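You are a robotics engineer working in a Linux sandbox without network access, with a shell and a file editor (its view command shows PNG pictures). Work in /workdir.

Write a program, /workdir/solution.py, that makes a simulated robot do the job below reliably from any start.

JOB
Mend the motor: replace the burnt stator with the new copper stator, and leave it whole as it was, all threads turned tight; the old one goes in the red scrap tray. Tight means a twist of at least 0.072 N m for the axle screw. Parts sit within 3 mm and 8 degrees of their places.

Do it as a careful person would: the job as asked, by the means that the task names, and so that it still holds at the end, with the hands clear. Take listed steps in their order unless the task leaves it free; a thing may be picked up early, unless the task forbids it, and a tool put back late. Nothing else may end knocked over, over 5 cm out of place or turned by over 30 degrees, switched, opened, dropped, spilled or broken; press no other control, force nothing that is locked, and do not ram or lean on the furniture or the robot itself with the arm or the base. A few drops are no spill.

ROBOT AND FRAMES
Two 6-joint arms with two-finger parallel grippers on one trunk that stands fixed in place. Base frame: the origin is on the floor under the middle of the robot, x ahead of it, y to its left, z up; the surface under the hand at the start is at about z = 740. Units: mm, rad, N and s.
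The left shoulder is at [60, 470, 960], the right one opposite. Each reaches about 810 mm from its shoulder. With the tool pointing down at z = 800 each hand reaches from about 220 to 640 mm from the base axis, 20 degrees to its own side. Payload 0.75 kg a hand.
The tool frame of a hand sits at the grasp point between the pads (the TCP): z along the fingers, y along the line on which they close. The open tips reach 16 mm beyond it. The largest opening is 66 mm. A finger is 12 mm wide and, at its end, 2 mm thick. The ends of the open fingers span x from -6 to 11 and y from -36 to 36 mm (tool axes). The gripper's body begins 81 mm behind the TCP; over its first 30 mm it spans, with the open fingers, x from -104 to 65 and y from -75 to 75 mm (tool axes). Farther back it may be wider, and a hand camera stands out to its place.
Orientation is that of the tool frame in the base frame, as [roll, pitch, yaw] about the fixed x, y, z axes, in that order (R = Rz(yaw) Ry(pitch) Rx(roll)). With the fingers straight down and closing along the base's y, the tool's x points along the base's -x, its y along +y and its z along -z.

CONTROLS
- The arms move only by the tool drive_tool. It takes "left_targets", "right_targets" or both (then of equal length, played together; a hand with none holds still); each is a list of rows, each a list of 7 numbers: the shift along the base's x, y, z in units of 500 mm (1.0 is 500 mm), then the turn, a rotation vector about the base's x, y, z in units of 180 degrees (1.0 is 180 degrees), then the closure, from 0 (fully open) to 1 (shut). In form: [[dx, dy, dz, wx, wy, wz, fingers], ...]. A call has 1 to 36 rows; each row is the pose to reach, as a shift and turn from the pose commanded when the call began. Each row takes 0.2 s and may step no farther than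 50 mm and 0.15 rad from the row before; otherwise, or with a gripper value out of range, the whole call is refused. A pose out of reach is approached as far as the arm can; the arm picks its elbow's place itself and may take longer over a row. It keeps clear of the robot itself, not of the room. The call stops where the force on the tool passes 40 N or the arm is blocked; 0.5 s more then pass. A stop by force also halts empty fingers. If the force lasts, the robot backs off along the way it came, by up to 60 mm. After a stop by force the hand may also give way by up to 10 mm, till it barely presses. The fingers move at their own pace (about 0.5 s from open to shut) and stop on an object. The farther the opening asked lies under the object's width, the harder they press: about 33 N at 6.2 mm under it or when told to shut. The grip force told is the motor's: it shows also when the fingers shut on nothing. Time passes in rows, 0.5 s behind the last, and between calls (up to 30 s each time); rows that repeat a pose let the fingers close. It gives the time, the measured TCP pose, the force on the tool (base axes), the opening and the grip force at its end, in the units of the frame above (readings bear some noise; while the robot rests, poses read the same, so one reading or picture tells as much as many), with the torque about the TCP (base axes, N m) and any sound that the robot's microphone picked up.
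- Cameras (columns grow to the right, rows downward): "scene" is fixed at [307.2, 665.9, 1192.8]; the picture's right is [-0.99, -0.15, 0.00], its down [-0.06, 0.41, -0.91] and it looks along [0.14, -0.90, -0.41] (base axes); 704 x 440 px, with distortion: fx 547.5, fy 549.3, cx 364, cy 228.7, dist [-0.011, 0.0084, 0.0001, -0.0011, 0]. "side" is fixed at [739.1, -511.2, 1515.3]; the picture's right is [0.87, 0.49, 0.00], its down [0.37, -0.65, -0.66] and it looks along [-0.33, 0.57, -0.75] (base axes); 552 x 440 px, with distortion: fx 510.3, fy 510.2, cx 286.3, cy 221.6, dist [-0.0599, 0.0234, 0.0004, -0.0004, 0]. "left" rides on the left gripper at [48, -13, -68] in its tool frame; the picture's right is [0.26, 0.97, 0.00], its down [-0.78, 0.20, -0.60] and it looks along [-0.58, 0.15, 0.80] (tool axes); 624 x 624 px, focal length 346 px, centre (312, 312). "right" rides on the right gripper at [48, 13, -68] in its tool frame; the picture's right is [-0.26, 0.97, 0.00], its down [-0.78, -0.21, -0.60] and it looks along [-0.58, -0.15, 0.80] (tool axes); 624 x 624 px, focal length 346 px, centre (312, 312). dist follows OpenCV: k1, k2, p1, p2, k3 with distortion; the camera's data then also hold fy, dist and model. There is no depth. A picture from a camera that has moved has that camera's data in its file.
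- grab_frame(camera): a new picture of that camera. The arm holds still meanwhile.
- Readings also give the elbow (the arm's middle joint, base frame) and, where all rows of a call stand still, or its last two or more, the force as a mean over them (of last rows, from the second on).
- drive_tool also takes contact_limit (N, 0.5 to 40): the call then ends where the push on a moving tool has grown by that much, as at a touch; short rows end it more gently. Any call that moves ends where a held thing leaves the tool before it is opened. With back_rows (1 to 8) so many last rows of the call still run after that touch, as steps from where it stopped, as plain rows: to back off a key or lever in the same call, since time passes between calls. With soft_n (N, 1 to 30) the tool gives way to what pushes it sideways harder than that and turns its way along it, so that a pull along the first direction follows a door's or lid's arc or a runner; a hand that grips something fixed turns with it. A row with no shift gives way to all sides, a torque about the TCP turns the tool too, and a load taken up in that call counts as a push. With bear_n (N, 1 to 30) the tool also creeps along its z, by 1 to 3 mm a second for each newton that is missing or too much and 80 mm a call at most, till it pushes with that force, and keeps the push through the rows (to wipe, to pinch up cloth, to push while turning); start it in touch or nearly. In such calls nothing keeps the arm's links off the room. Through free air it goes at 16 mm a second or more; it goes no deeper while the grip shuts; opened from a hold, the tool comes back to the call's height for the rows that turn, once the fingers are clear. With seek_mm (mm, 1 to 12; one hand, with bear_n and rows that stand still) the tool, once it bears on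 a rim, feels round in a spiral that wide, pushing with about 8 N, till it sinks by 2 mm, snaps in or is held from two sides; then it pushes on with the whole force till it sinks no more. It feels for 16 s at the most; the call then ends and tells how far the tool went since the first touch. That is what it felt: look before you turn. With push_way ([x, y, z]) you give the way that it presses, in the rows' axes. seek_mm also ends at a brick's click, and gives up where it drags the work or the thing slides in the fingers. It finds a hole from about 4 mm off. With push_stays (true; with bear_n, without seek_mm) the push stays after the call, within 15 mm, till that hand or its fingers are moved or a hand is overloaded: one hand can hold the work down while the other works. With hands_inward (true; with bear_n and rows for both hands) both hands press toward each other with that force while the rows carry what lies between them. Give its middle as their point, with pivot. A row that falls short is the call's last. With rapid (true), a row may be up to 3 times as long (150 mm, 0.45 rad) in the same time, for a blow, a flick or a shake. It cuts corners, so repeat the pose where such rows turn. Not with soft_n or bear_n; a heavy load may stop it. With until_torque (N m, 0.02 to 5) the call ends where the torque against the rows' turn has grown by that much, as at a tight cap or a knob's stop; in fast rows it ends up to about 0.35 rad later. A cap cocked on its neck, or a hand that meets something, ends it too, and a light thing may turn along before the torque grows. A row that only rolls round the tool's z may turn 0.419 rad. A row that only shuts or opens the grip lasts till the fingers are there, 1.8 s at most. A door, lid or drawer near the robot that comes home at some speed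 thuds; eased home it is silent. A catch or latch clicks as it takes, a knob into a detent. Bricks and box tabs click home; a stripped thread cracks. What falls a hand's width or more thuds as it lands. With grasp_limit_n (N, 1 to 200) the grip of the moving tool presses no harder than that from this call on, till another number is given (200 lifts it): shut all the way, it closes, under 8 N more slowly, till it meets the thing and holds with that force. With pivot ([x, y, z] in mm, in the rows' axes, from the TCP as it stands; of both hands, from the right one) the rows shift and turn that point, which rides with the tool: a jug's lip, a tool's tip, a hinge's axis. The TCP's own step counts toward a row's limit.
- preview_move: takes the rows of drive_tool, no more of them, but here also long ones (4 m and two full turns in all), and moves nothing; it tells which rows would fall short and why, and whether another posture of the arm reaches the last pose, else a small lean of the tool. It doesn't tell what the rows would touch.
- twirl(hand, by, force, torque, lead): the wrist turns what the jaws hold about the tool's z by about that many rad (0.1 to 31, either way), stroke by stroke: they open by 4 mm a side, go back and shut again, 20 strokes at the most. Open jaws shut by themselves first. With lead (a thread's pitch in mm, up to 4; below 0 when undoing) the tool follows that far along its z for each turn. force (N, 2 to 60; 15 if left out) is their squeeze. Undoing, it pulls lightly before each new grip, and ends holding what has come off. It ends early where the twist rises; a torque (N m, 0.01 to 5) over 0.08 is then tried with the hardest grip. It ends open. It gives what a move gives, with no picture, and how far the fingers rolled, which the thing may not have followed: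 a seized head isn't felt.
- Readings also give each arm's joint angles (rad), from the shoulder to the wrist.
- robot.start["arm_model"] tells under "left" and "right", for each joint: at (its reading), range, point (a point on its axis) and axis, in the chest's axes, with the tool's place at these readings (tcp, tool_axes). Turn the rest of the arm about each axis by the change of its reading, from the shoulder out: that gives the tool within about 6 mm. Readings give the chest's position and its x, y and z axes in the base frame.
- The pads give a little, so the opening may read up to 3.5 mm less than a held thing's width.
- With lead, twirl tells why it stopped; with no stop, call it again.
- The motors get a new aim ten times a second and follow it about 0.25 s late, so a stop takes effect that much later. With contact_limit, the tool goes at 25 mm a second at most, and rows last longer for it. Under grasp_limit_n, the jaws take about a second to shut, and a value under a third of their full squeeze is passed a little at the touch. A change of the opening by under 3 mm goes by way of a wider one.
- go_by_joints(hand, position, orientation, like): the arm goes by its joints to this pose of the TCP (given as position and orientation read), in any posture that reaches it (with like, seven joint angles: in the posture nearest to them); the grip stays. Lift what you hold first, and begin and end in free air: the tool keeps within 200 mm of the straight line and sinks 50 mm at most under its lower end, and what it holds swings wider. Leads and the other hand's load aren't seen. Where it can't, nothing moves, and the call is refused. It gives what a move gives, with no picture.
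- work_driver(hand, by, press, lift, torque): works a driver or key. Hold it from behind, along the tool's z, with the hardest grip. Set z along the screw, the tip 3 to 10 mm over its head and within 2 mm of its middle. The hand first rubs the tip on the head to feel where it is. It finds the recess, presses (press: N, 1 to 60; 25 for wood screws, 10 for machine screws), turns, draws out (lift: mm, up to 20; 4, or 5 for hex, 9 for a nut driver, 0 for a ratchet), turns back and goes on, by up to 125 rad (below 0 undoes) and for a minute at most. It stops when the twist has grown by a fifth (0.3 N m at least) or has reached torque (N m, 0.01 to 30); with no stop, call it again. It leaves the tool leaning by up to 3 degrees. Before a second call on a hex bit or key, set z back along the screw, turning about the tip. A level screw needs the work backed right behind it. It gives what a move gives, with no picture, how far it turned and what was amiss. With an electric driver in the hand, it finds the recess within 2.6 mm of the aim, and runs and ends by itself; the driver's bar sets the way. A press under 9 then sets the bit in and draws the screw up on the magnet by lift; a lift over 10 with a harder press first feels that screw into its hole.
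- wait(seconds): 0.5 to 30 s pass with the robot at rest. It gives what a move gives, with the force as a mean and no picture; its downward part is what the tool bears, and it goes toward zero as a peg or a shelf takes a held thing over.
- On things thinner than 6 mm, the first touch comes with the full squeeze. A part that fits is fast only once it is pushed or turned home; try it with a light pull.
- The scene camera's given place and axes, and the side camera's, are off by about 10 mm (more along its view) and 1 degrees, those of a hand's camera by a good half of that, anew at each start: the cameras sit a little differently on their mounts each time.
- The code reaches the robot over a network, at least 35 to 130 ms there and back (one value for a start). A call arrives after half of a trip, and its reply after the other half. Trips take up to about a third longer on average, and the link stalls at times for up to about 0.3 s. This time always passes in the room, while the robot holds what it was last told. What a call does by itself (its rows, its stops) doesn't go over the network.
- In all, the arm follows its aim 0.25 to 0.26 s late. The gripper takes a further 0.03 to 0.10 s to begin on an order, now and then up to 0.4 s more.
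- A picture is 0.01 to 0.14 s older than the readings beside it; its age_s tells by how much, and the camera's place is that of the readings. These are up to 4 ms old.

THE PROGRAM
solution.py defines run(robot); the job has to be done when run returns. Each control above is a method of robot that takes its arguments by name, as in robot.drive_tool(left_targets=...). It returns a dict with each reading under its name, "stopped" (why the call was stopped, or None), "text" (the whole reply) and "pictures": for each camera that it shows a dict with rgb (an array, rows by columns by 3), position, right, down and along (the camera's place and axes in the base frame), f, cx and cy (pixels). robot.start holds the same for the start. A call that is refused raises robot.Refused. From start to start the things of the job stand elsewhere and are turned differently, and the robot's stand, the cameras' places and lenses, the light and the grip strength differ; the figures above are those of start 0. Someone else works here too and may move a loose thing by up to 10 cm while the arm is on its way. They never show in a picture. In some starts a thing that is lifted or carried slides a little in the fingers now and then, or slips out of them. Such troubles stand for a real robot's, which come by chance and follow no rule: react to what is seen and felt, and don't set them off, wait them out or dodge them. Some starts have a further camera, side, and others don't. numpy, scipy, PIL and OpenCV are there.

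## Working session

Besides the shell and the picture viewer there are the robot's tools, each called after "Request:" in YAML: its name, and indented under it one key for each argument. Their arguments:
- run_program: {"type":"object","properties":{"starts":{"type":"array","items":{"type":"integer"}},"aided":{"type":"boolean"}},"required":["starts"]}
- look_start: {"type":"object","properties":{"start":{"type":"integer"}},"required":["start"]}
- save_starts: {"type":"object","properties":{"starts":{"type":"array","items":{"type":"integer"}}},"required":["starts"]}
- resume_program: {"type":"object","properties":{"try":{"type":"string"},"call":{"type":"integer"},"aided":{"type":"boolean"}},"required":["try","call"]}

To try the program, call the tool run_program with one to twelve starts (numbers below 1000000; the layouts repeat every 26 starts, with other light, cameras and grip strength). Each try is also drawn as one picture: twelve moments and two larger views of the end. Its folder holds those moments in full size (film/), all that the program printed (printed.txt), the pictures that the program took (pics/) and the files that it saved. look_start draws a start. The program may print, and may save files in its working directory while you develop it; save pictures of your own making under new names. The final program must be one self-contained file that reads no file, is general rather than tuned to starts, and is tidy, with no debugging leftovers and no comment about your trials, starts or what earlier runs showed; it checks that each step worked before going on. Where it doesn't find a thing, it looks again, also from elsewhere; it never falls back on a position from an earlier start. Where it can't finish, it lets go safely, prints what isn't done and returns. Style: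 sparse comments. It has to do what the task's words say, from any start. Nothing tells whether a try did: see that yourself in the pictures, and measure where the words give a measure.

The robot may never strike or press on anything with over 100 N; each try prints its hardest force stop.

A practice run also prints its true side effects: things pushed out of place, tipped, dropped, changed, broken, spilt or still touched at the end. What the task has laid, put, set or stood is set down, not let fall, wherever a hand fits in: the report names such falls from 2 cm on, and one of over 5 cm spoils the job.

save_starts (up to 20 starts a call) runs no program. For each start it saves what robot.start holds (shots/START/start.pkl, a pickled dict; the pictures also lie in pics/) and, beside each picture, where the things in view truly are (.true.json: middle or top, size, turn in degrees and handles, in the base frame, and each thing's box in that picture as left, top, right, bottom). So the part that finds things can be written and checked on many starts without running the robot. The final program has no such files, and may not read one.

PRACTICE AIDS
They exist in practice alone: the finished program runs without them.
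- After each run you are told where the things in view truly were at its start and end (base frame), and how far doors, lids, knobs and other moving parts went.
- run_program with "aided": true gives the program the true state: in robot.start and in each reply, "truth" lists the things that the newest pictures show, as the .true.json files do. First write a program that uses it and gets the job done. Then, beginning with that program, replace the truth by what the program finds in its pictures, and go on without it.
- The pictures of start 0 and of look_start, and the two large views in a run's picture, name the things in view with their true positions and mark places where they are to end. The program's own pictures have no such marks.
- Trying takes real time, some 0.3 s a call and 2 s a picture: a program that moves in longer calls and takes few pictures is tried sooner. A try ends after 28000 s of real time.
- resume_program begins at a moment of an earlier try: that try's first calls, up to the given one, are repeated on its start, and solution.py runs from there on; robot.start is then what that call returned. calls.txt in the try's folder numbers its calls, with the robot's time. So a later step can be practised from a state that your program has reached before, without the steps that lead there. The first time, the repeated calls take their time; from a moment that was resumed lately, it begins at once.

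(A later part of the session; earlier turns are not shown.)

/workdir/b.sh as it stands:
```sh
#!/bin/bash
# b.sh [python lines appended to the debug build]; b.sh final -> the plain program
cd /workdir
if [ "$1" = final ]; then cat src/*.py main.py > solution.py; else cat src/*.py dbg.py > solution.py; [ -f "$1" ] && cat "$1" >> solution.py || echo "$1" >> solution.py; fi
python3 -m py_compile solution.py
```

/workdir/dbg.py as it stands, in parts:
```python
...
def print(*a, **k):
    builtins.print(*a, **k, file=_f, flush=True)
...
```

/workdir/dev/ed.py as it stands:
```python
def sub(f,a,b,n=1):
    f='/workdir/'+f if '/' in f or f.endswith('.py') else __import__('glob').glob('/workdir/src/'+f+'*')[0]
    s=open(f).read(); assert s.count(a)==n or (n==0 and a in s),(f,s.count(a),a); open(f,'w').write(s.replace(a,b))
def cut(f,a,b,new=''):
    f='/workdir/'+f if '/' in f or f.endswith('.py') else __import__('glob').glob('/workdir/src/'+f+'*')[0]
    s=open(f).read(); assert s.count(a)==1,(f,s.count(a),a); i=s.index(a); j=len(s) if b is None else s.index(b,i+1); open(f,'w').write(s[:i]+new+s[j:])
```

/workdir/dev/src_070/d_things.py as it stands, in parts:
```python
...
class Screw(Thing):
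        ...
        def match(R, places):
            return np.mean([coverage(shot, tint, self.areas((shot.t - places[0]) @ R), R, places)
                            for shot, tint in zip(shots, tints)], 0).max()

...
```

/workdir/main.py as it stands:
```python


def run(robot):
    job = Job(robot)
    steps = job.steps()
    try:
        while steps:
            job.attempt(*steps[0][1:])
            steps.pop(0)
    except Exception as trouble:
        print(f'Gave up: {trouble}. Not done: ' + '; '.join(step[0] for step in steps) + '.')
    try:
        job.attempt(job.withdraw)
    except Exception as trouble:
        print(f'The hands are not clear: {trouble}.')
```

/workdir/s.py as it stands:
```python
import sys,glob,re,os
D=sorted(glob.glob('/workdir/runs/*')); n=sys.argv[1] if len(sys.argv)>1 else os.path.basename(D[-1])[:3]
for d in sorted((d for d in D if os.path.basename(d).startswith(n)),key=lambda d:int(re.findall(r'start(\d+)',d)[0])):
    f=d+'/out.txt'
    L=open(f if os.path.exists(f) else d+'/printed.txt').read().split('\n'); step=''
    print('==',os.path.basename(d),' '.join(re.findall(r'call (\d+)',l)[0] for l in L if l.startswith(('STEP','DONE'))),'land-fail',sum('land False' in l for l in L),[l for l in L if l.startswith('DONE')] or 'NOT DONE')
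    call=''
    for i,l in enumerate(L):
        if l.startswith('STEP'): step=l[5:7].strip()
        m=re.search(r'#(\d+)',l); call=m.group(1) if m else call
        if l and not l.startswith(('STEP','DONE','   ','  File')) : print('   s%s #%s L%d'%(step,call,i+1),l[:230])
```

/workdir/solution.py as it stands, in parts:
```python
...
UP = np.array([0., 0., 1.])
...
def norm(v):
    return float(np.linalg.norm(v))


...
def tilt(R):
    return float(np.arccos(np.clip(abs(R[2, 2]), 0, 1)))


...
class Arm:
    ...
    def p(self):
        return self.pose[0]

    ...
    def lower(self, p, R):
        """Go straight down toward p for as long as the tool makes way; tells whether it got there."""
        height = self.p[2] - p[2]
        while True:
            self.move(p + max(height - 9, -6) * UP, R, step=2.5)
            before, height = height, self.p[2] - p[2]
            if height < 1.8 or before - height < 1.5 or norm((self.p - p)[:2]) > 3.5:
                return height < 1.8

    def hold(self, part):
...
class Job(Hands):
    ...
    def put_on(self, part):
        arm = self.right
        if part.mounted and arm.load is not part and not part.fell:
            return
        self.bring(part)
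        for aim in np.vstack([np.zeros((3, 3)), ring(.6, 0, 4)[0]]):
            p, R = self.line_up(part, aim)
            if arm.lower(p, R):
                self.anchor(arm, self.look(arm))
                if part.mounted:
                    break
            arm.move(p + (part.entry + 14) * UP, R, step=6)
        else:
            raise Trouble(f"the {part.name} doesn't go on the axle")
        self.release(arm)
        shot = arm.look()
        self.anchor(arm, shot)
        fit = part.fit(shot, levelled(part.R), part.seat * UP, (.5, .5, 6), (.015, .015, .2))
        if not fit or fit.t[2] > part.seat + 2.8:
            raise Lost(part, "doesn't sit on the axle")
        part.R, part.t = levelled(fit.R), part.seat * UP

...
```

```bash
cd /workdir; cat src/d_things.py
```

```text
# Sizes of the motor, from the top of its plate.
TABLE = -10.
PLATE = (45.1, 60.1)
FLANGE = (24.5, 25.)
AXLE = 61.
WASHER = 67.
SCREW = 71.3
DRIVER = 152.


def base_outline(eye):
    return joined(unhidden(frame(*PLATE, -1.2), eye, 26.5, 18, 60), near_side(ring(FLANGE[0], 23.2), eye))


def motor_outline(eye):
    return unhidden(joined(base_outline(eye), far_side(ring(24.45, 57.7), eye)), eye, 10, 58, SCREW)


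def spot_motor(shot, yaws):
    """The best fit of the whole motor to any blue patch of the bell's size that has the table around it."""
    best, shifts, prior = None, grid((12, 12, 0), 2), [20] * 3 + [.1] * 3
    for top, area, _ in shot.blobs('blue', 56):
        if 900 < area < 6000 and shot.share('table', top * [1, 1, 0] + ring(105, TABLE)[0]) > .4:
            guesses = [(*best_shift(shot, motor_outline, spin(yaw), top * [1, 1, 0], shifts), yaw) for yaw in yaws]
            for t, _, yaw in sorted(guesses, key=lambda g: -g[1])[:3]:
                fit = Fit(spin(yaw), t, 0., 0, None)
                for _ in range(2):
                    fit = fit_outline(shot.greyness(), motor_outline, fit.R, fit.t, prior, (10, 7, 5, 3, 2, 1.5, 1.5))
                    if fit.share > .6 and fit.count > (best.count if best else 100):
                        best = fit
    return best


def spot_driver(shot):
    """The place of a yellow cap that has a dark handle under it."""
    for cap, area, _ in shot.blobs('yellow', DRIVER - 10):
        handle = cap - np.outer(np.arange(18, 56, 3), UP)
        if 300 < area < 1100 and shot.share('dark', handle) + shot.share('yellow', handle) > .6:
            return cap


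def coverage(shot, tint, areas, R, places):
    """For each place of a thing, how much more of its first areas than of its second ones is tinted."""
    shares = []
    for P in areas:
        p = shot.project(places[:, None] + P @ R.T)
        seen = shot.sees(p)
        shares.append((sample(tint, p) * seen).sum(1) / np.maximum(seen.sum(1), .6 * len(P)))
    return shares[0] - shares[1]


class Thing:
    """Something of known shape and colour. Its frame (R, t) has its origin in the middle of its top."""
    period, vague = 0., False
    least_match, least_share = .3, .5

    def __init__(self):
        self.R, self.t = np.eye(3), None

    def prepare(self, shot, t):
        """The picture to fit edges in, and how much each of its pixels has the thing's colour."""
        return shot, cv2.GaussianBlur(shot.coloured(self.colour), (0, 0), 1.5)

    def fit(self, shot, R, t, shift, turn, axes=np.eye(3)):
        """The pose that the picture shows within about shift and turn (along these axes) of R, t; None if it isn't there."""
        shot, tint = self.prepare(shot, t)
        areas, shift, turn = self.areas((shot.t - t) @ R), vec(*shift), vec(*turn)
        sight = rot(between(UP, unit(t - shot.t))) * [1, 1, 2.5]

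        def places(middle, count, step):
            P = middle + grid((count * step,) * 3, step) @ sight.T
            return P[(np.abs((P - t) @ axes) <= shift + 1.5 * step).all(1) | (P == middle).all(1)]

        def best(turns, places):
            scores = [coverage(shot, tint, areas, Q, places) for Q in turns]
            i, k = np.unravel_index(np.argmax(scores), np.shape(scores))
            return turns[i], places[k], scores[i][k]

        spins = [R @ spin(a) for a in np.unique(np.arange(-4, 5) * self.period / 9) if abs(a) <= turn[2]]
        turns = [rot(axes @ w) @ S for w in grid(turn * [1, 1, 0], .15) if norm(w) <= turn.max() for S in spins]
        R1, t1, _ = best(spins, places(t, 5, self.step))
        for step in (self.step / 2, self.step / 3):
            R1, t1, _ = best(turns, t1 + grid((step, step, 0), step) @ sight.T)
            R1, t1, _ = best([R1], places(t1, 3, step))
        both = np.kron(np.eye(2), axes)
        prior = both @ np.diag(1 / np.r_[shift, turn[:2], turn[2] if self.period else .001] ** 2) @ both.T
        reaches = np.maximum(self.step * shot.f[0] / norm(t - shot.t) * vec(1, .7, .5, .35, 0, 0), (3, 2.5, 2, 2, 1.5, 1.5))
        starts = [(R, t)] + [(R1, t1 + depth * (t1 - shot.t)) for depth in (0, -.03, .03)]
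        fits = [fit_outline(shot, self.outline, *start, prior, reaches, (R, t)) for start in starts]
        for fit in fits:
            fit.match = coverage(shot, tint, areas, fit.R, fit.t[None])[0]
        fit = max(fits, key=Fit.score)
        return fit if fit.match > self.least_match and fit.share > self.least_share else None

    def adopt(self, fit, shot):
        self.R, self.t = levelled(fit.R) if tilt(fit.R) < .1 else fit.R, fit.t


class Tray(Thing):
    name, colour = 'scrap tray', 'red'
    half, height, floor = (65., 50.), 32., TABLE + 4
    period, step = np.pi, 5.
    least_match = .6

    def outline(self, eye, grow=0.):
        a, b = np.add(self.half, grow)
        return joined(far_side(frame(a, b, 0, 16), eye), near_side(frame(a, b, -self.height, 16), eye))

    def areas(self, eye):
        return self.outline(eye, -7)[0], self.outline(eye, 7)[0]

    def places(self, inset):
        """Places on its floor that keep this far from its walls."""
        return grid((*np.subtract(self.half, 3 + inset), 0), 4) @ self.R.T + np.r_[self.t[:2], self.floor]

    def holds(self, place):
        return (np.abs((place - self.t) @ self.R)[:2] < self.half).all() and place[2] < self.t[2] + 10

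    def search(self, shot):
        for t, area, hull in shot.blobs(self.colour, TABLE + self.height / 2, 4):
            if 7000 < area < 30000:
                for quarter in (0, 90):
                    R = spin(np.radians(cv2.minAreaRect(hull)[2] + quarter))
                    fit = self.fit(shot, R, np.r_[t[:2], TABLE + self.height], (25, 25, 3), (.02, .02, .3))
                    if fit:
                        yield fit


class Part(Thing):
    """A part of the motor. Its top sits at seat; going on, it first touches entry higher. It is gripped depth below its top."""
    doubt = .46, .46, 1

    def __init__(self, mounted=True):
        self.R, self.t = np.eye(3), vec(0, 0, self.seat) if mounted else None
        self.home = np.eye(3)
        self.inspected = self.measured = self.fell = False

    def body(self):
        """Points round its top and its foot, in its own frame."""
        return np.vstack([ring(self.radius, z, 16)[0] for z in (0, -self.height)])

    @property
    def mounted(self):
        return self.on_axle and norm(self.t - [0, 0, self.seat]) < 3 and tilt(self.R) < .1

    @property
    def on_axle(self):
        """Seated, or perched anywhere over the flange."""
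        return self.t is not None and norm(self.t[:2]) < FLANGE[0]

    def search(self, shot, top=None):
        """Fits to all patches of the right colour and size, with the top at this height or as on the table."""
        top = top or TABLE + 5 + self.height
        for t, area, _ in shot.blobs(self.colour, top - self.patch_depth, 4):
            if self.patch[0] < area < self.patch[1]:
                fit = self.fit(shot, levelled(self.R), np.r_[t[:2], top], (self.radius / 2, self.radius / 2, 7), self.doubt)
                if fit:
                    yield fit

    def search_axle(self, shot):
        fits = [fit for top in self.seat + np.arange(0, self.entry + 5, 10) for fit in self.search(shot, top)]
        return max((fit for fit in fits if norm(fit.t[:2]) < FLANGE[0]), key=Fit.score, default=None)


class Stator(Part):
    radius, height, seat, entry, depth, width, opening = 20., 17., 42., 36., 7., 39.6, 56.
    period, step, patch, patch_depth = np.pi / 6, 2., (550, 2600), 2.
    sides = repeated(joined(segment((11, -1.87, -.55), (17, -3.16, -.55)), segment((17, 3.16, -.55), (11, 1.87, -.55))), 12)
    ends = repeated(segment((19, -2.5, -.6), (19, 2.5, -.6)), 12)
    windings = around([[r, y * r / 17, -1] for r in (11, 14, 17) for y in (-2, 0, 2)], 12)
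    slots = around([[13, 0, -1], [17, 0, -1]] @ spin(np.pi / 12).T, 12)


class NewStator(Stator):
    name, colour = 'copper stator', 'copper'
    step, least_match, least_share = 1.5, .2, .55

    def prepare(self, shot, t):
        """Closing the dark lines between the wires leaves the edges of the windings."""
        size = int(np.clip(.5 * shot.f[0] / norm(t - shot.t) + .5, 1, 3))
        shot = shot.redrawn(cv2.morphologyEx(shot.image, cv2.MORPH_CLOSE, disc(size)))
        red, green, blue = cv2.split(shot.image)
        orange = cv2.GaussianBlur(np.minimum(red - blue, 2.5 * (green - blue)), (0, 0), 1)
        return shot, np.clip(orange / 110, 0, 1)

    def outline(self, eye):
        return joined(ring(7.8, 0, 30), ring(4.33, 0, 18), self.sides, self.ends)

    def areas(self, eye):
        return self.windings, np.vstack([self.slots, ring(21.5, -1, 24)[0], ring(6.3, 0, 18)[0]])


class BurntStator(Stator):
    name, colour = 'burnt stator', 'black'
    patch_depth, least_match, doubt, vague = 6., .52, (.02, .02, .01), True

    def prepare(self, shot, t):
        return shot.redrawn(60 * np.log(shot.image + 8)), super().prepare(shot, t)[1]

    def outline(self, eye, grow=0.):
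        return joined(far_side(ring(19.8 + grow, -1.5), eye), near_side(ring(19.8 + grow, -15.5), eye))

    def areas(self, eye):
        return self.windings, self.outline(eye, 3)[0]

    def search_axle(self, shot):
        """The bare flange is evenly dark; this stator on it shows twelve slots."""
        t = self.seat * UP
        p = shot.project(t + ring(15, -1, 96)[0] + grid((2, 2, 0), 1)[:, None])
        value = sample(shot.image.max(2), p)
        light, dark = np.log(value + 8), (value < 82) & shot.sees(p)
        steps = np.clip(light - np.roll(light, 4, 1), -.3, .3) * (dark & np.roll(dark, 4, 1))
        if np.abs(np.fft.rfft(steps)[:, 12]).max() / 48 > .08:
            return Fit(self.home, t, 1., 0, None)


class Bearing(Part):
    name, colour = 'bearing', 'red'
    radius, height, seat, entry, depth, width, opening = 11., 11., 53., 19., 3., 20.4, 36.
    step, patch, patch_depth = 1., (130, 420), 0.

    def outline(self, eye):
        return joined(far_side(ring(11.08, -.54, 40), eye), near_side(ring(11.08, -10.32, 40), eye),
                      ring(8.8, -.23, 36), ring(6.24, -.23, 30), ring(4.41, 0, 20))

    def areas(self, eye):
        return ring(7.5, -.2, 30)[0], np.vstack([ring(10, 0, 20)[0], ring(5, 0, 20)[0]])


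class Bell(Part):
    """The rotor bell; the washer and the loose screw ride on it."""
    name, colour = 'rotor bell', 'blue'
    radius, height, seat, entry, depth, width, opening = 24.3, 32., 58., 16., 12., 48.2, OPEN
    period, step, patch, patch_depth = np.pi / 3, 2., (1000, 3600), 2.
    holes = repeated((ring(4.66, 0, 12)[0] + [0, 15, 0], ring(4.66, 0, 12)[1]), 6)

    def in_view(self, edge, eye):
        return unhidden(unhidden(edge, eye, 10, 0, 9), eye, 6, 9, 19)

    def outline(self, eye):
        return joined(self.in_view(joined(far_side(ring(24.3, 0), eye), near_side(self.holes, eye)), eye),
                      near_side(ring(24.5, -9.3, 48), eye), near_side(ring(24.5, -32.6, 48), eye))

    def areas(self, eye):
        face = np.vstack([ring(21.8, 0, 36)[0], around([[12, 0, 0], [15, 0, 0], [18, 0, 0]], 6)])
        holes = around([[0, 12.5, 0], [0, 17, 0], [2.3, 14.8, 0], [-2.3, 14.8, 0]], 6)
        return (self.in_view((face, face), eye)[0],
                np.vstack([self.in_view((holes, holes), eye)[0], far_side(ring(26.5, 0, 36), eye)[0], ring(6, 9, 8)[0]]))


class Washer(Part):
    """The brass washer with the loose screw in it; handled only if it hasn't stayed in its place on the bell."""
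    name, colour = 'washer', 'brass'
    radius, height, seat, entry, depth, width, opening = 8.5, 9., WASHER, 10., 1.5, 16.5, 34.
    step, patch, patch_depth = 1., (120, 400), 1.
    least_match, least_share = .45, .45

    def prepare(self, shot, t):
        red, green, blue = cv2.split(shot.image)
        gold = np.minimum((red - blue) / 2, 2 * (red - .9 * green)) / (red + green + blue + 30)
        return shot.redrawn(np.dstack([400 * np.clip(gold, -.03, .15)] * 2)), np.clip(gold / .07, 0, 1)

    def outline(self, eye):
        return joined(unhidden(ring(8.83, -.5, 48), eye, 5, 0, 6), near_side(ring(8.83, -6.8, 32), eye))

    def areas(self, eye):
        return [unhidden(ring(radius, 0, 36), eye, 5, 0, 6)[0] for radius in (7.2, 10.5)]

    def adopt(self, fit, shot):
        """Its height and tilt show poorly, but follow from its place: just off the middle, it leans on the axle's end."""
        pixel = shot.project(fit.t)
        off = shot.drop(pixel, self.seat + 1) * [1, 1, 0]
        lean = .24 * (2.5 < norm(off) < 13)
        self.R = rot(lean * np.cross(UP, unit(off)))
        on_bell = norm(fit.t[:2]) < Bell.radius
        self.t = shot.drop(pixel, self.seat + 8 * lean if on_bell else max(fit.t[2], TABLE + self.height))


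class Screw(Thing):
    """The head of the axle screw, grey on the brass washer."""
    name, length, step, least_share = 'screw', 19.3, .5, .35

    def prepare(self, shot, t):
        return shot.greyness(), np.clip((shot.greyness().image[..., 0] - 90) / 75, 0, 1)

    def outline(self, eye, grow=0.):
        return joined(far_side(ring(4.45 + grow, -.8, 32), eye), near_side(ring(4.62 + grow, -3.2, 32), eye))

    def areas(self, eye):
        return np.vstack([self.outline(eye, -grow)[0] for grow in (.6, 1.5)]), self.outline(eye, .8)[0]

    def stance(self, shots):
        """How well the pictures match it upright in the axle's hole, how well leaning on the rim, and which way."""
        def match(R, places):
            return np.mean([coverage(shot, tint, self.areas((shot.t - places[0]) @ R), R, places)
                            for shot, tint in zip(shots, tints)], 0).max()

        tints, leans = [self.prepare(shot, None)[1] for shot in shots], []
        for way in ring(1, 0, 24)[0]:
            tips = np.array([out * way + (AXLE + up) * UP for out, up in ((-1, -3), (-1, -1.5), (-1, 0), (1.5, 1), (3, 1))])
            for R in (rot(angle * np.cross(UP, way)) for angle in np.arange(.2, .65, .1)):
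                leans.append((match(R, tips + self.length * R[:, 2]), azimuth(way)))
        return match(np.eye(3), np.outer(SCREW + np.arange(-1, 7, .7), UP)), *max(leans)

    def recess(self, shot):
        """The fine detail of the head's top as seen from straight above, at 10 px a mm."""
        P = (grid((35, 35, 0), 1) / 10 + self.t).reshape(71, 71, 3)
        top = sample(shot.image.mean(2), shot.project(P))
        return cv2.GaussianBlur(top, (0, 0), 2) - cv2.GaussianBlur(top, (0, 0), 3)


def likeness(a, b):
    return float(cv2.matchTemplate(a, b[15:-15, 15:-15], cv2.TM_CCOEFF_NORMED).max())
```

```bash
cd /workdir; awk '/STEP 7/,/STEP 8/' runs/071_start264/out.txt | cut -c1-200 | head -90
```

```text
STEP 7 put on the bearing: call 201, 303 s, real 370 s
    grasp right bearing [0.   0.52 0.  ]
    grasp left bearing [1.71 5.24 0.4 ]
    grasp right bearing [0.   0.52 0.  ]
    #204 travel right 2 [-126.  104.   52.] yaw 30 lean 0 miss [1. 0. 2.]
      #205 fit bearing m0.94 s0.95 n120 [-128.06  102.96   -0.38] d [ 0.06 -0.03 -0.18] [-0.1  0.2] y-0.3 TRUE [-128.  103.   -5.] y-90 t0 (0)
      land True 1 at [-125.46  104.45   30.62] miss [1.64 0.09 1.91] [ 0.4 -0.1  0. ] sag [  2. -20.  -7.  -2.   3.   3.]
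      #207 fit bearing m0.97 s0.98 n123 [-127.94  102.93   -0.02] d [ 0.12 -0.03  0.36] [-0.   0.1] y-0.3 TRUE [-128.  103.   -5.] y-90 t0 (0)
      land True 1 at [-125.34  104.41    6.98] miss [ 0.24 -0.47 -0.84] [-0.1  0.  -0. ] sag [  2. -20.  -7.  -2.   3.   3.]
      #209 fit bearing m0.98 s0.88 n111 [-128.35  102.75    0.18] d [-0.41 -0.18  0.2 ] [-0.1  0.1] y-0.3 TRUE [-128.  103.   -5.] y-90 t0 (0)
    #210 gripped [-123.61  104.62    6.33] w 21.3
    lifted [-123.57  103.8    25.46] w 21.3 held [5.06 0.   6.13]
      #212 fit bearing m0.96 s0.86 n88 [-126.17  102.12   20.25] d [1.74 0.89 0.92] [0.4 0.1] y-0.2 TRUE [-126.  102.   16.] y-93 t1 (0)
      #212 fit bearing m0.96 s0.85 n87 [-126.11  102.14   20.15] d [ 0.06  0.02 -0.1 ] [-0.1  0. ] y-0.2 TRUE [-126.  102.   16.] y-93 t1 (0)
      held [ 3.04 -0.12  5.32] [-0.4  0.1] w 21.3
    #215 travel right 3 [ 3.  2. 95.] yaw 30 lean 0 miss [ 2. -0.  0.]
      #216 fit bearing m0.97 s0.94 n96 [ 1.52 -0.3  90.02] d [-0.01 -0.08  0.01] [0.6 0.1] y-0.1 TRUE [ 2. -1. 85.] y-93 t1 (0)
      #216 fit bearing m0.97 s0.96 n98 [ 1.57 -0.29 89.95] d [ 0.04  0.01 -0.07] [0.2 0.1] y-0.1 TRUE [ 2. -1. 85.] y-93 t1 (0)
      held [ 3.05 -0.2   5.38] [-0.6  0.1] w 21.3
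      shift [-0.21  0.17 -0.  ]
      land True 3 at [ 2.49  1.75 81.38] miss [0.3  0.2  0.82] [ 0.1 -0.   0.1] sag [  2. -23.  -3.  -2.  -2.   4.]
      #220 fit bearing m0.96 s0.91 n93 [ 0.28  0.19 76.87] d [-0.03 -0.01  0.05] [-0.   0.1] y0.1 TRUE [ 1. -1. 71.] y-93 t0 (0)
      #220 fit bearing m0.96 s0.91 n93 [ 0.27  0.18 76.87] d [-0. -0. -0.] [0.1 0. ] y0.1 TRUE [ 1. -1. 71.] y-93 t0 (0)
      held [ 3.08 -0.21  5.33] [-0.5  0.2] w 21.3
      shift [ 0.09  0.21 -0.  ]
    lower False 2 [ 2.7   0.41 17.67] F [0.6, -0.2, 11.3]
      land True 2 at [ 2.52  1.76 81.34] miss [ 0.   -0.13  0.98] [ 0.3 -0.2 -0. ] sag [  2. -22.  -5.  -2.  -1.   4.]
      #226 fit bearing m0.89 s0.85 n83 [-0.17 -0.14 77.96] d [-0.2  -0.04  0.99] [-2.3  4.6] y-0.1 TRUE [ 0.  0. 72.] y-106 t5 (0)
      held [ 3.26 -0.15  4.33] [-0.8  5.7] w 20.2
      shift [-0.05 -0.16 -0.  ]
      land True 2 at [ 2.33  1.6  80.63] miss [ 0.16 -0.26 -0.17] [ 0.1 -0.   0.2] sag [  2. -22.  -5.  -2.  -0.   5.]
      #229 fit bearing m0.91 s0.90 n88 [ 0.14 -0.25 75.74] d [-0.03  0.01 -0.08] [ 0.6 -0.5] y0.2 TRUE [ 1. -1. 70.] y-106 t1 (0)
      #229 fit bearing m0.91 s0.86 n84 [ 0.14 -0.25 75.81] d [ 0.   -0.    0.06] [ 0.2 -0. ] y0.2 TRUE [ 1. -1. 70.] y-106 t1 (0)
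      held [ 3.27 -0.12  4.35] [-0.8  5.6] w 20.2
      shift [-0.23  0.36 -0.  ]
    lower False 2 [ 0.48  0.56 17.2 ] F [-1.5, -1.2, 12.5]
      land True 1 at [ 2.35  1.59 80.64] miss [0.16 0.49 1.21] [ 0.2 -0.2  0. ] sag [  1. -21.  -6.  -2.   0.   5.]
      #234 fit bearing m0.85 s0.88 n85 [ 0.17  0.58 77.96] d [-0.01  0.08  0.76] [-2.2  3.9] y-0.1 TRUE [ 0.  0. 72.] y-105 t4 (0)
      held [ 3.17 -0.06  3.59] [-0.9 10.3] w 20.1
      shift [-0.15 -0.07 -0.  ]
      land True 1 at [ 2.07  1.35 80.1 ] miss [-0.2   0.42  0.49] [ 0.1  0.  -0. ] sag [  1. -21.  -6.  -3.   0.   5.]
      #236 fit bearing m0.82 s0.89 n86 [-0.23  0.42 76.55] d [-0.03 -0.    0.06] [-0.1  0.2] y-0.0 TRUE [ 0.  0. 70.] y-105 t1 (0)
      #236 fit bearing m0.82 s0.91 n88 [-0.23  0.41 76.53] d [ 0.   -0.01 -0.01] [0.1 0.1] y-0.0 TRUE [ 0.  0. 70.] y-105 t1 (0)
      held [ 3.19 -0.05  3.54] [-0.9 10.4] w 20.1
      shift [-0.08 -0.08 -0.  ]
    lower False 4 [-0.02 -0.04  2.57] F [-6.7, -4.0, 17.6]
      land True 2 at [ 2.7   1.36 80.05] miss [-0.35  0.27 -0.18] [-0.1 -0.2 -0.1] sag [  1. -21.  -6.  -1.   0.   3.]
      #244 fit bearing m0.80 s0.86 n83 [ 0.27  0.3  75.8 ] d [ 0.02  0.03 -0.02] [-0.1 -0. ] y-0.1 TRUE [ 1.  0. 70.] y-105 t1 (0)
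      #244 fit bearing m0.80 s0.87 n84 [ 0.28  0.3  75.79] d [ 0.   -0.   -0.01] [-0.1 -0.1] y-0.1 TRUE [ 1.  0. 70.] y-105 t1 (0)
      held [ 3.16 -0.04  3.57] [-0.9 10.4] w 20.1
      shift [ 0.17 -0.08 -0.  ]
    lower False 4 [-0.66  0.48  2.65] F [-7.5, -4.0, 17.2]
      land True 1 at [ 2.08  1.93 80.08] miss [-0.2 -0.2 -0.1] [-0.1  0.3  0.1] sag [  1. -21.  -5.  -2.  -1.   3.]
      #251 fit bearing m0.85 s0.88 n85 [-0.27  0.36 75.99] d [-0.05 -0.03  0.08] [-0.2  0.3] y0.0 TRUE [ 0.  0. 70.] y-105 t1 (0)
      #251 fit bearing m0.85 s0.89 n86 [-0.27  0.36 75.99] d [-0. -0. -0.] [-0.1  0.3] y0.0 TRUE [ 0.  0. 70.] y-105 t1 (0)
      held [ 3.21 -0.05  3.48] [-0.9 10.4] w 20.1
      shift [-0.07  0.3  -0.  ]
    lower False 3 [-0.14 -0.86  2.83] F [-6.5, -4.6, 15.4]
      land True 2 at [ 1.53  1.37 80.  ] miss [-0.09  0.07  0.77] [-0.2  0.   0.2] sag [  1. -20.  -6.  -2.  -1.   5.]
      #258 fit bearing m0.84 s0.88 n85 [-0.7   0.06 76.79] d [-0.02  0.01  0.01] [-0.3  0.2] y0.2 TRUE [ 0.  0. 71.] y-105 t1 (0)
      #258 fit bearing m0.84 s0.88 n85 [-0.7   0.05 76.78] d [-0.   -0.   -0.01] [-0.2  0. ] y0.2 TRUE [ 0.  0. 71.] y-105 t1 (0)
      held [ 3.23 -0.03  3.47] [-0.9 10.5] w 20.1
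      shift [ 0.19 -0.32 -0.  ]
    lower False 4 [0.55 0.16 2.73] F [-8.3, -4.4, 17.0]
      land True 1 at [ 2.15  0.76 80.  ] miss [ 0.31 -0.03  0.28] [-0.1 -0.2 -0. ] sag [  1. -20.  -6.  -1.  -1.   4.]
      #265 fit bearing m0.83 s0.87 n84 [ 0.4  -0.59 76.2 ] d [ 0.08  0.05 -0.08] [-0.2 -0.2] y-0.0 TRUE [ 1. -1. 70.] y-105 t1 (0)
      #265 fit bearing m0.82 s0.87 n84 [ 0.4  -0.59 76.2 ] d [ 0. -0. -0.] [-0.1 -0.2] y-0.0 TRUE [ 1. -1. 70.] y-105 t1 (0)
      held [ 3.15 -0.03  3.57] [-0.8 10.5] w 20.1
      shift [-0.41  0.01 -0.  ]
      land True 1 at [ 2.07  0.71 80.08] miss [ 0.11  0.32 -0.5 ] [-0.1 -0.  -0.1] sag [  1. -21.  -6.  -1.  -1.   3.]
      #267 fit bearing m0.85 s0.82 n80 [ 0.01 -0.31 75.62] d [-0.1  -0.03  0.12] [-0.3  0.2] y-0.2 TRUE [ 0.  0. 70.] y-105 t1 (0)
      #267 fit bearing m0.84 s0.84 n81 [ 0.02 -0.32 75.6 ] d [ 0.01 -0.01 -0.02] [-0.1 -0. ] y-0.2 TRUE [ 0.  0. 70.] y-105 t1 (0)
      held [ 3.23 -0.02  3.45] [-0.8 10.6] w 20.1
      shift [ 0.32 -0.13 -0.  ]
    lower False 4 [-0.16  1.01  2.66] F [-6.1, -3.1, 18.2]
the bearing doesn't go on the axle; trying again
      #274 fit bearing m0.81 s0.88 n86 [ -1.77  -2.84 126.48] d [ 0.22  0.1  -0.26] [-0.7  0.7] y0.1 TRUE [ -1.  -4. 121.] y-105 t1 (0)
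      #274 fit bearing m0.81 s0.85 n83 [ -1.76  -2.84 126.48] d [ 0.01  0.   -0.  ] [-0.7  0.8] y0.1 TRUE [ -1.  -4. 121.] y-105 t1 (0)
      held [ 3.02 -0.04  3.75] [-0.8 10.6] w 20.1
    #275 travel right 1 [ 2.  1. 94.] yaw 30 lean 11 miss [-1.  1. -0.]
      #276 fit bearing m0.83 s0.82 n80 [-1.3   0.62 90.08] d [-0.11 -0.02  0.08] [0.  0.8] y-0.3 TRUE [-1.  0. 84.] y-105 t1 (0)
      #276 fit bearing m0.82 s0.80 n78 [-1.32  0.6  90.1 ] d [-0.02 -0.02  0.02] [0.2 0.3] y-0.3 TRUE [-1.  0. 84.] y-105 t1 (0)
      held [ 3.14 -0.02  3.63] [-0.8 10.7] w 20.1
      shift [-0.05  0.07 -0.  ]
      land True 1 at [ 2.05  1.28 80.15] miss [ 0.47 -0.3   0.35] [-0.  -0.2 -0. ] sag [  1. -20.  -6.  -0.   0.   3.]
      #278 fit bearing m0.80 s0.87 n84 [ 0.49 -0.31 76.38] d [-0.   -0.01  0.05] [-0.2 -0.2] y-0.0 TRUE [ 1. -1. 70.] y-105 t1 (0)
      #278 fit bearing m0.80 s0.86 n83 [ 0.48 -0.32 76.39] d [-0.01 -0.01  0.  ] [-0.1 -0.2] y-0.0 TRUE [ 1. -1. 70.] y-105 t1 (0)
      held [ 3.14 -0.03  3.58] [-0.8 10.7] w 20.1
      shift [ 0.02  0.1  -0.  ]
    lower False 3 [-0.21  0.08  2.86] F [-7.9, -3.9, 14.6]
```

```bash
cd /workdir; python3 - <<'E'
exec(open('/workdir/dev/ed.py').read())
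sub('c', '''tells whether it got there."""
        height = self.p[2] - p[2]''', '''tells whether it all but got there."""
        height = self.p[2] - p[2]''')
sub('c', '''                return height < 1.8
''', '''                return height < 3.5
''')
sub('g', '''                if part.mounted:
                    break''', '''                if norm(part.t - part.seat * UP) < 4 and tilt(part.R) < .1:
                    break''')
E
grep -n "\.lower(" src/*.py; ./b.sh "MAX_CALLS=1000"; python3 -c "import ast;ast.parse(open('solution.py').read())"
```

```text
src/g_job.py:279:        self.right.lower(*self.line_up(self.washer, np.zeros(3)))
src/g_job.py:290:            if arm.lower(p, R):
```

Request:
run_program:
  starts: [262,263,264,265,266,267,268,269]
  aided: true

```text
start 262: the program ran to its end; ended at 594 s after 418 calls; force stops 0; side effects: none; picture: runs/074_start262/film.png
truly, at the start (base frame, mm): copper stator middle [527.0, -3.0, 754.0], turned 79.0 degrees; ball bearing middle [465.0, -50.0, 798.0], turned -90.0 degrees; rotor bell middle [465.0, -50.0, 792.0], turned -90.0 degrees; brass cup washer middle [465.0, -50.0, 812.0], turned -90.0 degrees; axle screw middle [465.0, -50.0, 811.0], turned -90.0 degrees; burnt stator middle [465.0, -50.0, 784.0], turned -90.0 degrees; scrap top [350.0, 138.0, 744.0], turned -114.0 degrees; red scrap tray middle [350.0, 138.0, 756.0], turned -114.0 degrees; yellow screwdriver middle [415.0, -273.0, 824.0], turned -61.0 degrees; stator holder middle [480.0, 165.0, 749.0], turned -90.0 degrees; screwdriver holder middle [405.0, -256.0, 768.0], turned -61.0 degrees
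truly, at the end (base frame, mm): copper stator middle [465.0, -50.0, 784.0], turned 59.0 degrees; ball bearing middle [465.0, -50.0, 798.0], turned -88.0 degrees; rotor bell middle [465.0, -51.0, 792.0], turned -90.0 degrees; brass cup washer middle [465.0, -50.0, 812.0], turned -90.0 degrees; axle screw middle [465.0, -50.0, 811.0], turned -21.0 degrees; burnt stator middle [344.0, 124.0, 752.0], turned -91.0 degrees; scrap top [350.0, 138.0, 744.0], turned -114.0 degrees; yellow screwdriver middle [415.0, -273.0, 824.0], turned -61.0 degrees; screwdriver holder middle [405.0, -256.0, 768.0], turned -61.0 degrees; red scrap tray middle [350.0, 138.0, 756.0], turned -114.0 degrees; stator holder middle [480.0, 165.0, 749.0], turned -90.0 degrees

start 263: the program ran to its end; ended at 527 s after 386 calls; force stops 0; side effects: none; picture: runs/074_start263/film.png
truly, at the start (base frame, mm): copper stator middle [378.0, -125.0, 759.0], turned 11.0 degrees; ball bearing middle [415.0, -150.0, 798.0], turned -90.0 degrees; rotor bell middle [415.0, -150.0, 792.0], turned -90.0 degrees; brass cup washer middle [415.0, -150.0, 812.0], turned -90.0 degrees; axle screw middle [415.0, -150.0, 811.0], turned -90.0 degrees; burnt stator middle [415.0, -150.0, 784.0], turned -90.0 degrees; scrap top [321.0, -13.0, 744.0], turned -86.0 degrees; yellow screwdriver middle [366.0, -374.0, 824.0], turned -128.0 degrees; screwdriver holder middle [379.0, -358.0, 768.0], turned -128.0 degrees; red scrap tray middle [321.0, -13.0, 756.0], turned -86.0 degrees; stator holder middle [430.0, 65.0, 749.0], turned -90.0 degrees; motor leaflet middle [674.0, -211.0, 873.0], turned -97.0 degrees
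truly, at the end (base frame, mm): copper stator middle [415.0, -150.0, 784.0], turned 60.0 degrees; ball bearing middle [415.0, -150.0, 798.0], turned -32.0 degrees; rotor bell middle [416.0, -150.0, 792.0], turned -90.0 degrees; brass cup washer middle [415.0, -149.0, 812.0], turned -91.0 degrees; axle screw middle [415.0, -150.0, 811.0], turned -15.0 degrees; burnt stator middle [322.0, -12.0, 752.0], turned -90.0 degrees; scrap top [321.0, -13.0, 744.0], turned -86.0 degrees; yellow screwdriver middle [366.0, -374.0, 824.0], turned -128.0 degrees; screwdriver holder middle [379.0, -358.0, 768.0], turned -128.0 degrees

start 264: the program ran to its end; ended at 522 s after 387 calls; force stops 0; side effects: none; picture: runs/074_start264/film.png
truly, at the start (base frame, mm): copper stator middle [389.0, -235.0, 749.0], turned -105.0 degrees; ball bearing middle [515.0, -200.0, 798.0], turned -90.0 degrees; rotor bell middle [515.0, -200.0, 792.0], turned -90.0 degrees; brass cup washer middle [515.0, -200.0, 812.0], turned -90.0 degrees; burnt stator middle [515.0, -200.0, 784.0], turned -90.0 degrees; scrap top [396.0, 90.0, 744.0], turned -111.0 degrees; red scrap tray middle [396.0, 90.0, 756.0], turned -111.0 degrees; yellow screwdriver middle [495.0, -416.0, 824.0], turned -123.0 degrees; stator holder middle [530.0, 15.0, 749.0], turned -90.0 degrees; screwdriver holder middle [506.0, -399.0, 768.0], turned -123.0 degrees; motor leaflet middle [760.0, -281.0, 873.0], turned -74.0 degrees
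truly, at the end (base frame, mm): copper stator middle [515.0, -200.0, 784.0], turned -120.0 degrees; ball bearing middle [515.0, -200.0, 798.0], turned -88.0 degrees; rotor bell middle [515.0, -200.0, 792.0], turned -90.0 degrees; brass cup washer middle [515.0, -201.0, 812.0], turned -94.0 degrees; axle screw middle [515.0, -200.0, 811.0], turned 45.0 degrees; burnt stator middle [392.0, 75.0, 752.0], turned -87.0 degrees; yellow screwdriver middle [495.0, -416.0, 824.0], turned -123.0 degrees; screwdriver holder middle [506.0, -399.0, 768.0], turned -123.0 degrees; red scrap tray middle [396.0, 90.0, 756.0], turned -111.0 degrees

start 265: the program ran to its end; ended at 689 s after 492 calls; force stops 0; side effects: none; picture: runs/074_start265/film.png
truly, at the start (base frame, mm): copper stator middle [475.0, -102.0, 759.0], turned -109.0 degrees; ball bearing middle [515.0, -100.0, 798.0], turned -90.0 degrees; rotor bell middle [515.0, -100.0, 792.0], turned -90.0 degrees; brass cup washer middle [515.0, -100.0, 812.0], turned -90.0 degrees; axle screw middle [515.0, -100.0, 811.0], turned -90.0 degrees; burnt stator middle [515.0, -100.0, 784.0], turned -90.0 degrees; scrap top [381.0, 55.0, 744.0], turned -81.0 degrees; red scrap tray middle [381.0, 55.0, 756.0], turned -81.0 degrees; yellow screwdriver middle [440.0, -221.0, 824.0], turned -54.0 degrees; stator holder middle [530.0, 115.0, 749.0], turned -90.0 degrees; screwdriver holder middle [428.0, -205.0, 768.0], turned -54.0 degrees
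truly, at the end (base frame, mm): copper stator middle [515.0, -100.0, 784.0], turned -89.0 degrees; ball bearing middle [515.0, -100.0, 798.0], turned -105.0 degrees; rotor bell middle [515.0, -100.0, 792.0], turned -90.0 degrees; brass cup washer middle [515.0, -100.0, 812.0], turned -91.0 degrees; axle screw middle [515.0, -100.0, 811.0], turned -142.0 degrees; burnt stator middle [372.0, 49.0, 752.0], turned -85.0 degrees; scrap top [381.0, 55.0, 744.0], turned -81.0 degrees; yellow screwdriver middle [440.0, -221.0, 824.0], turned -54.0 degrees; screwdriver holder middle [428.0, -205.0, 768.0], turned -54.0 degrees; red scrap tray middle [381.0, 55.0, 756.0], turned -81.0 degrees

start 266: the program ran to its end; ended at 538 s after 389 calls; force stops 0; side effects: none; picture: runs/074_start266/film.png
truly, at the start (base frame, mm): copper stator middle [540.0, -235.0, 749.0], turned 57.0 degrees; ball bearing middle [515.0, -100.0, 798.0], turned -90.0 degrees; rotor bell middle [515.0, -100.0, 792.0], turned -90.0 degrees; brass cup washer middle [515.0, -100.0, 812.0], turned -90.0 degrees; axle screw middle [515.0, -100.0, 811.0], turned -90.0 degrees; burnt stator middle [515.0, -100.0, 784.0], turned -90.0 degrees; scrap top [412.0, 165.0, 744.0], turned -80.0 degrees; red scrap tray middle [412.0, 165.0, 756.0], turned -80.0 degrees; stator holder middle [530.0, 115.0, 749.0], turned -90.0 degrees; yellow screwdriver middle [605.0, -389.0, 824.0], turned -66.0 degrees
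truly, at the end (base frame, mm): copper stator middle [515.0, -100.0, 784.0], turned 59.0 degrees; rotor bell middle [515.0, -100.0, 792.0], turned -90.0 degrees; brass cup washer middle [515.0, -100.0, 812.0], turned -88.0 degrees; axle screw middle [515.0, -100.0, 811.0], turned -13.0 degrees; burnt stator middle [416.0, 170.0, 752.0], turned -63.0 degrees; scrap top [412.0, 165.0, 744.0], turned -80.0 degrees; yellow screwdriver middle [605.0, -389.0, 824.0], turned -66.0 degrees; red scrap tray middle [412.0, 165.0, 756.0], turned -80.0 degrees; screwdriver holder middle [597.0, -371.0, 768.0], turned -66.0 degrees

start 267: the program ran to its end; ended at 479 s after 345 calls; force stops 0; side effects: none; picture: runs/074_start267/film.png
truly, at the start (base frame, mm): copper stator middle [399.0, -210.0, 749.0], turned 122.0 degrees; ball bearing middle [465.0, -150.0, 798.0], turned -90.0 degrees; rotor bell middle [465.0, -150.0, 792.0], turned -90.0 degrees; brass cup washer middle [465.0, -150.0, 812.0], turned -90.0 degrees; axle screw middle [465.0, -150.0, 811.0], turned -90.0 degrees; burnt stator middle [465.0, -150.0, 784.0], turned -90.0 degrees; scrap top [364.0, 79.0, 744.0], turned -71.0 degrees; red scrap tray middle [364.0, 79.0, 756.0], turned -71.0 degrees; stator holder middle [480.0, 65.0, 749.0], turned -90.0 degrees; yellow screwdriver middle [532.0, -371.0, 824.0], turned -72.0 degrees; screwdriver holder middle [526.0, -352.0, 768.0], turned -72.0 degrees
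truly, at the end (base frame, mm): copper stator middle [465.0, -150.0, 784.0], turned 120.0 degrees; ball bearing middle [465.0, -150.0, 798.0], turned -91.0 degrees; rotor bell middle [466.0, -150.0, 792.0], turned -90.0 degrees; brass cup washer middle [466.0, -150.0, 812.0], turned -90.0 degrees; axle screw middle [465.0, -150.0, 811.0], turned -43.0 degrees; burnt stator middle [356.0, 67.0, 752.0], turned -90.0 degrees; scrap top [364.0, 79.0, 744.0], turned -71.0 degrees; yellow screwdriver middle [532.0, -371.0, 824.0], turned -72.0 degrees; screwdriver holder middle [526.0, -352.0, 768.0], turned -72.0 degrees; red scrap tray middle [364.0, 79.0, 756.0], turned -71.0 degrees

start 268: the program ran to its end; ended at 553 s after 394 calls; force stops 0; side effects: none; picture: runs/074_start268/film.png
truly, at the start (base frame, mm): copper stator middle [567.0, -31.0, 755.0], turned 7.0 degrees; ball bearing middle [565.0, -200.0, 798.0], turned -90.0 degrees; rotor bell middle [565.0, -200.0, 792.0], turned -90.0 degrees; brass cup washer middle [565.0, -200.0, 812.0], turned -90.0 degrees; axle screw middle [565.0, -200.0, 811.0], turned -90.0 degrees; burnt stator middle [565.0, -200.0, 784.0], turned -90.0 degrees; scrap top [450.0, -39.0, 744.0], turned -104.0 degrees; yellow screwdriver middle [576.0, -375.0, 824.0], turned -91.0 degrees; red scrap tray middle [450.0, -39.0, 756.0], turned -104.0 degrees; screwdriver holder middle [576.0, -355.0, 768.0], turned -91.0 degrees; stator holder middle [587.0, 19.0, 749.0], turned -79.0 degrees
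truly, at the end (base frame, mm): copper stator middle [565.0, -200.0, 784.0], turned 60.0 degrees; rotor bell middle [565.0, -200.0, 792.0], turned -90.0 degrees; brass cup washer middle [565.0, -200.0, 812.0], turned -90.0 degrees; axle screw middle [565.0, -200.0, 811.0], turned -146.0 degrees; burnt stator middle [454.0, -36.0, 752.0], turned -89.0 degrees; scrap top [450.0, -39.0, 744.0], turned -104.0 degrees; yellow screwdriver middle [576.0, -375.0, 824.0], turned -91.0 degrees; screwdriver holder middle [576.0, -355.0, 768.0], turned -91.0 degrees

start 269: the program ran to its end; ended at 471 s after 349 calls; force stops 0; side effects: none; picture: runs/074_start269/film.png
truly, at the start (base frame, mm): copper stator middle [328.0, -88.0, 749.0], turned -114.0 degrees; ball bearing middle [465.0, -100.0, 798.0], turned -90.0 degrees; rotor bell middle [465.0, -100.0, 792.0], turned -90.0 degrees; brass cup washer middle [465.0, -100.0, 812.0], turned -90.0 degrees; axle screw middle [465.0, -100.0, 811.0], turned -90.0 degrees; burnt stator middle [465.0, -100.0, 784.0], turned -90.0 degrees; scrap top [318.0, 120.0, 744.0], turned -87.0 degrees; yellow screwdriver middle [461.0, -319.0, 824.0], turned -90.0 degrees; red scrap tray middle [318.0, 120.0, 756.0], turned -87.0 degrees; screwdriver holder middle [461.0, -299.0, 768.0], turned -90.0 degrees; stator holder middle [480.0, 115.0, 749.0], turned -90.0 degrees; motor leaflet middle [759.0, -191.0, 873.0], turned -98.0 degrees
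truly, at the end (base frame, mm): copper stator middle [465.0, -100.0, 784.0], turned -120.0 degrees; ball bearing middle [465.0, -100.0, 798.0], turned -59.0 degrees; rotor bell middle [465.0, -101.0, 792.0], turned -90.0 degrees; brass cup washer middle [465.0, -100.0, 812.0], turned -105.0 degrees; axle screw middle [465.0, -100.0, 811.0], turned 7.0 degrees; burnt stator middle [310.0, 110.0, 752.0], turned -86.0 degrees; scrap top [318.0, 120.0, 744.0], turned -87.0 degrees; yellow screwdriver middle [461.0, -319.0, 824.0], turned -90.0 degrees; screwdriver holder middle [461.0, -299.0, 768.0], turned -90.0 degrees; red scrap tray middle [318.0, 120.0, 756.0], turned -87.0 degrees; stator holder middle [480.0, 115.0, 749.0], turned -90.0 degrees
```

```bash
cd /workdir; python3 s.py 074; cat > dev/yaws.py <<'E'
import sys,re,glob
for d in sorted(glob.glob('/workdir/runs/%s_start*'%sys.argv[1])):
    txt=open(d+'/out.txt').read()
    i=txt.find('STEP 9'); 
    out=[];last=None;tot=0
    for l in txt[i:].split('\n'):
        if l.startswith('STEP'): out.append('|')
        m=re.match(r'\s+#\d+ screw (\S+) TRUE \[.*?\] y(-?\d+) t\d+ \((\d+)\)',l)
        if m:
            y=int(m.group(2))
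            if last is not None:
                dd=(y-last+20)%360-20; tot+=dd; out.append('%d%s'%(dd,'' if m.group(3)=='0' else '?'))
            last=y
        m=re.match(r'\s+likeness (\S+)',l)
        if m: out.append('(%s)'%m.group(1)[1:4])
    g=re.findall(r'grip (\S+) TRUE',txt)
    print(d[-8:],'grip',g[-1] if g else None,'tot',tot,' '.join(out))
E
python3 dev/yaws.py 074
```

```text
== 074_start262 0 34 38 100 122 147 174 241 267 292 367 413 418 land-fail 1 ['DONE call 418, 594 s, real 798 s, cpu 29 s, 216 MB']
== 074_start263 0 34 37 90 116 137 159 196 240 273 339 382 386 land-fail 1 ['DONE call 386, 527 s, real 694 s, cpu 29 s, 221 MB']
   s7 #201 L187 the bearing is not where it was; trying again
   s7 #201 L188   HUNT bearing [100.75  -3.98   0.62]
== 074_start264 0 34 37 98 120 142 167 201 231 257 335 383 387 land-fail 0 ['DONE call 387, 522 s, real 713 s, cpu 26 s, 217 MB']
   s2 #47 L42   #47 71s drive_tool {} stopped in row 14 (right hand): the held thing left the tool; the commanded pose is now the measured one []
== 074_start265 0 35 39 108 135 157 184 222 297 382 452 487 492 land-fail 1 ['DONE call 492, 689 s, real 929 s, cpu 30 s, 222 MB']
   s2 #49 L41   #49 79s drive_tool {} stopped in row 14 (right hand): the held thing left the tool; the commanded pose is now the measured one []
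   s7 #259 L226 the bearing doesn't lie true in the fingers; trying again
   s9 #444 L397   #444 626s drive_tool {} stopped in row 12 (right hand): the held thing left the tool; the commanded pose is now the measured one []
== 074_start266 0 34 37 88 111 134 178 212 244 274 341 385 389 land-fail 0 ['DONE call 389, 538 s, real 718 s, cpu 27 s, 216 MB']
== 074_start267 0 34 37 86 107 129 154 187 218 241 301 341 345 land-fail 0 ['DONE call 345, 478 s, real 669 s, cpu 29 s, 219 MB']
== 074_start268 0 34 37 90 110 131 158 215 248 273 342 390 394 land-fail 0 ['DONE call 394, 553 s, real 749 s, cpu 29 s, 216 MB']
== 074_start269 0 34 37 83 106 126 148 181 219 241 315 345 349 land-fail 0 ['DONE call 349, 471 s, real 647 s, cpu 25 s, 211 MB']
   s7 #184 L181 the bearing is not where it was; trying again
   s7 #184 L182   HUNT bearing [-103.74 -124.26    0.18]
start262 grip 32.6 tot 673 | 47 47 50 55 46 0 47 56 | 0 326 (.35) -1 (.89) 0 (.94) 0 (.87) |
start263 grip 33.1 tot 678 | 48 47 54 47 47 47 71 | 0 336 (.47) -12 (.73) -6 (.84) -1 (.95) |
start264 grip 33.3 tot 320 | 48 45 47 46 47 46 69 | 0 -12 (.75) -14 (.51) -1 (.92) 0 (.91) -1 (.93) |
start265 grip 20.9 tot 707 | 46 39 48 51 46 46 176 | 0 264 (.81) -7 (.83) -2 (.93) |
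start266 grip 32.6 tot 676 | 47 46 48 46 48 52 58 | 0 335 (.33) -2 (.85) -1 (.83) -1 (.87) |
start267 grip 32.2 tot 679 | 50 45 49 47 46 46 68 | 0 331 (.35) -2 (.94) -1 (.95) 0 (.92) |
start268 grip 29.0 tot 321 | 47 47 49 44 45 45 68 | 0 -16 (.68) -7 (.85) -1 (.83) 0 (.85) |
start269 grip 23.4 tot 338 | 49 47 49 56 47 1 49 55 | 0 -7 (.87) -3 (.94) -5 (.88) |
```

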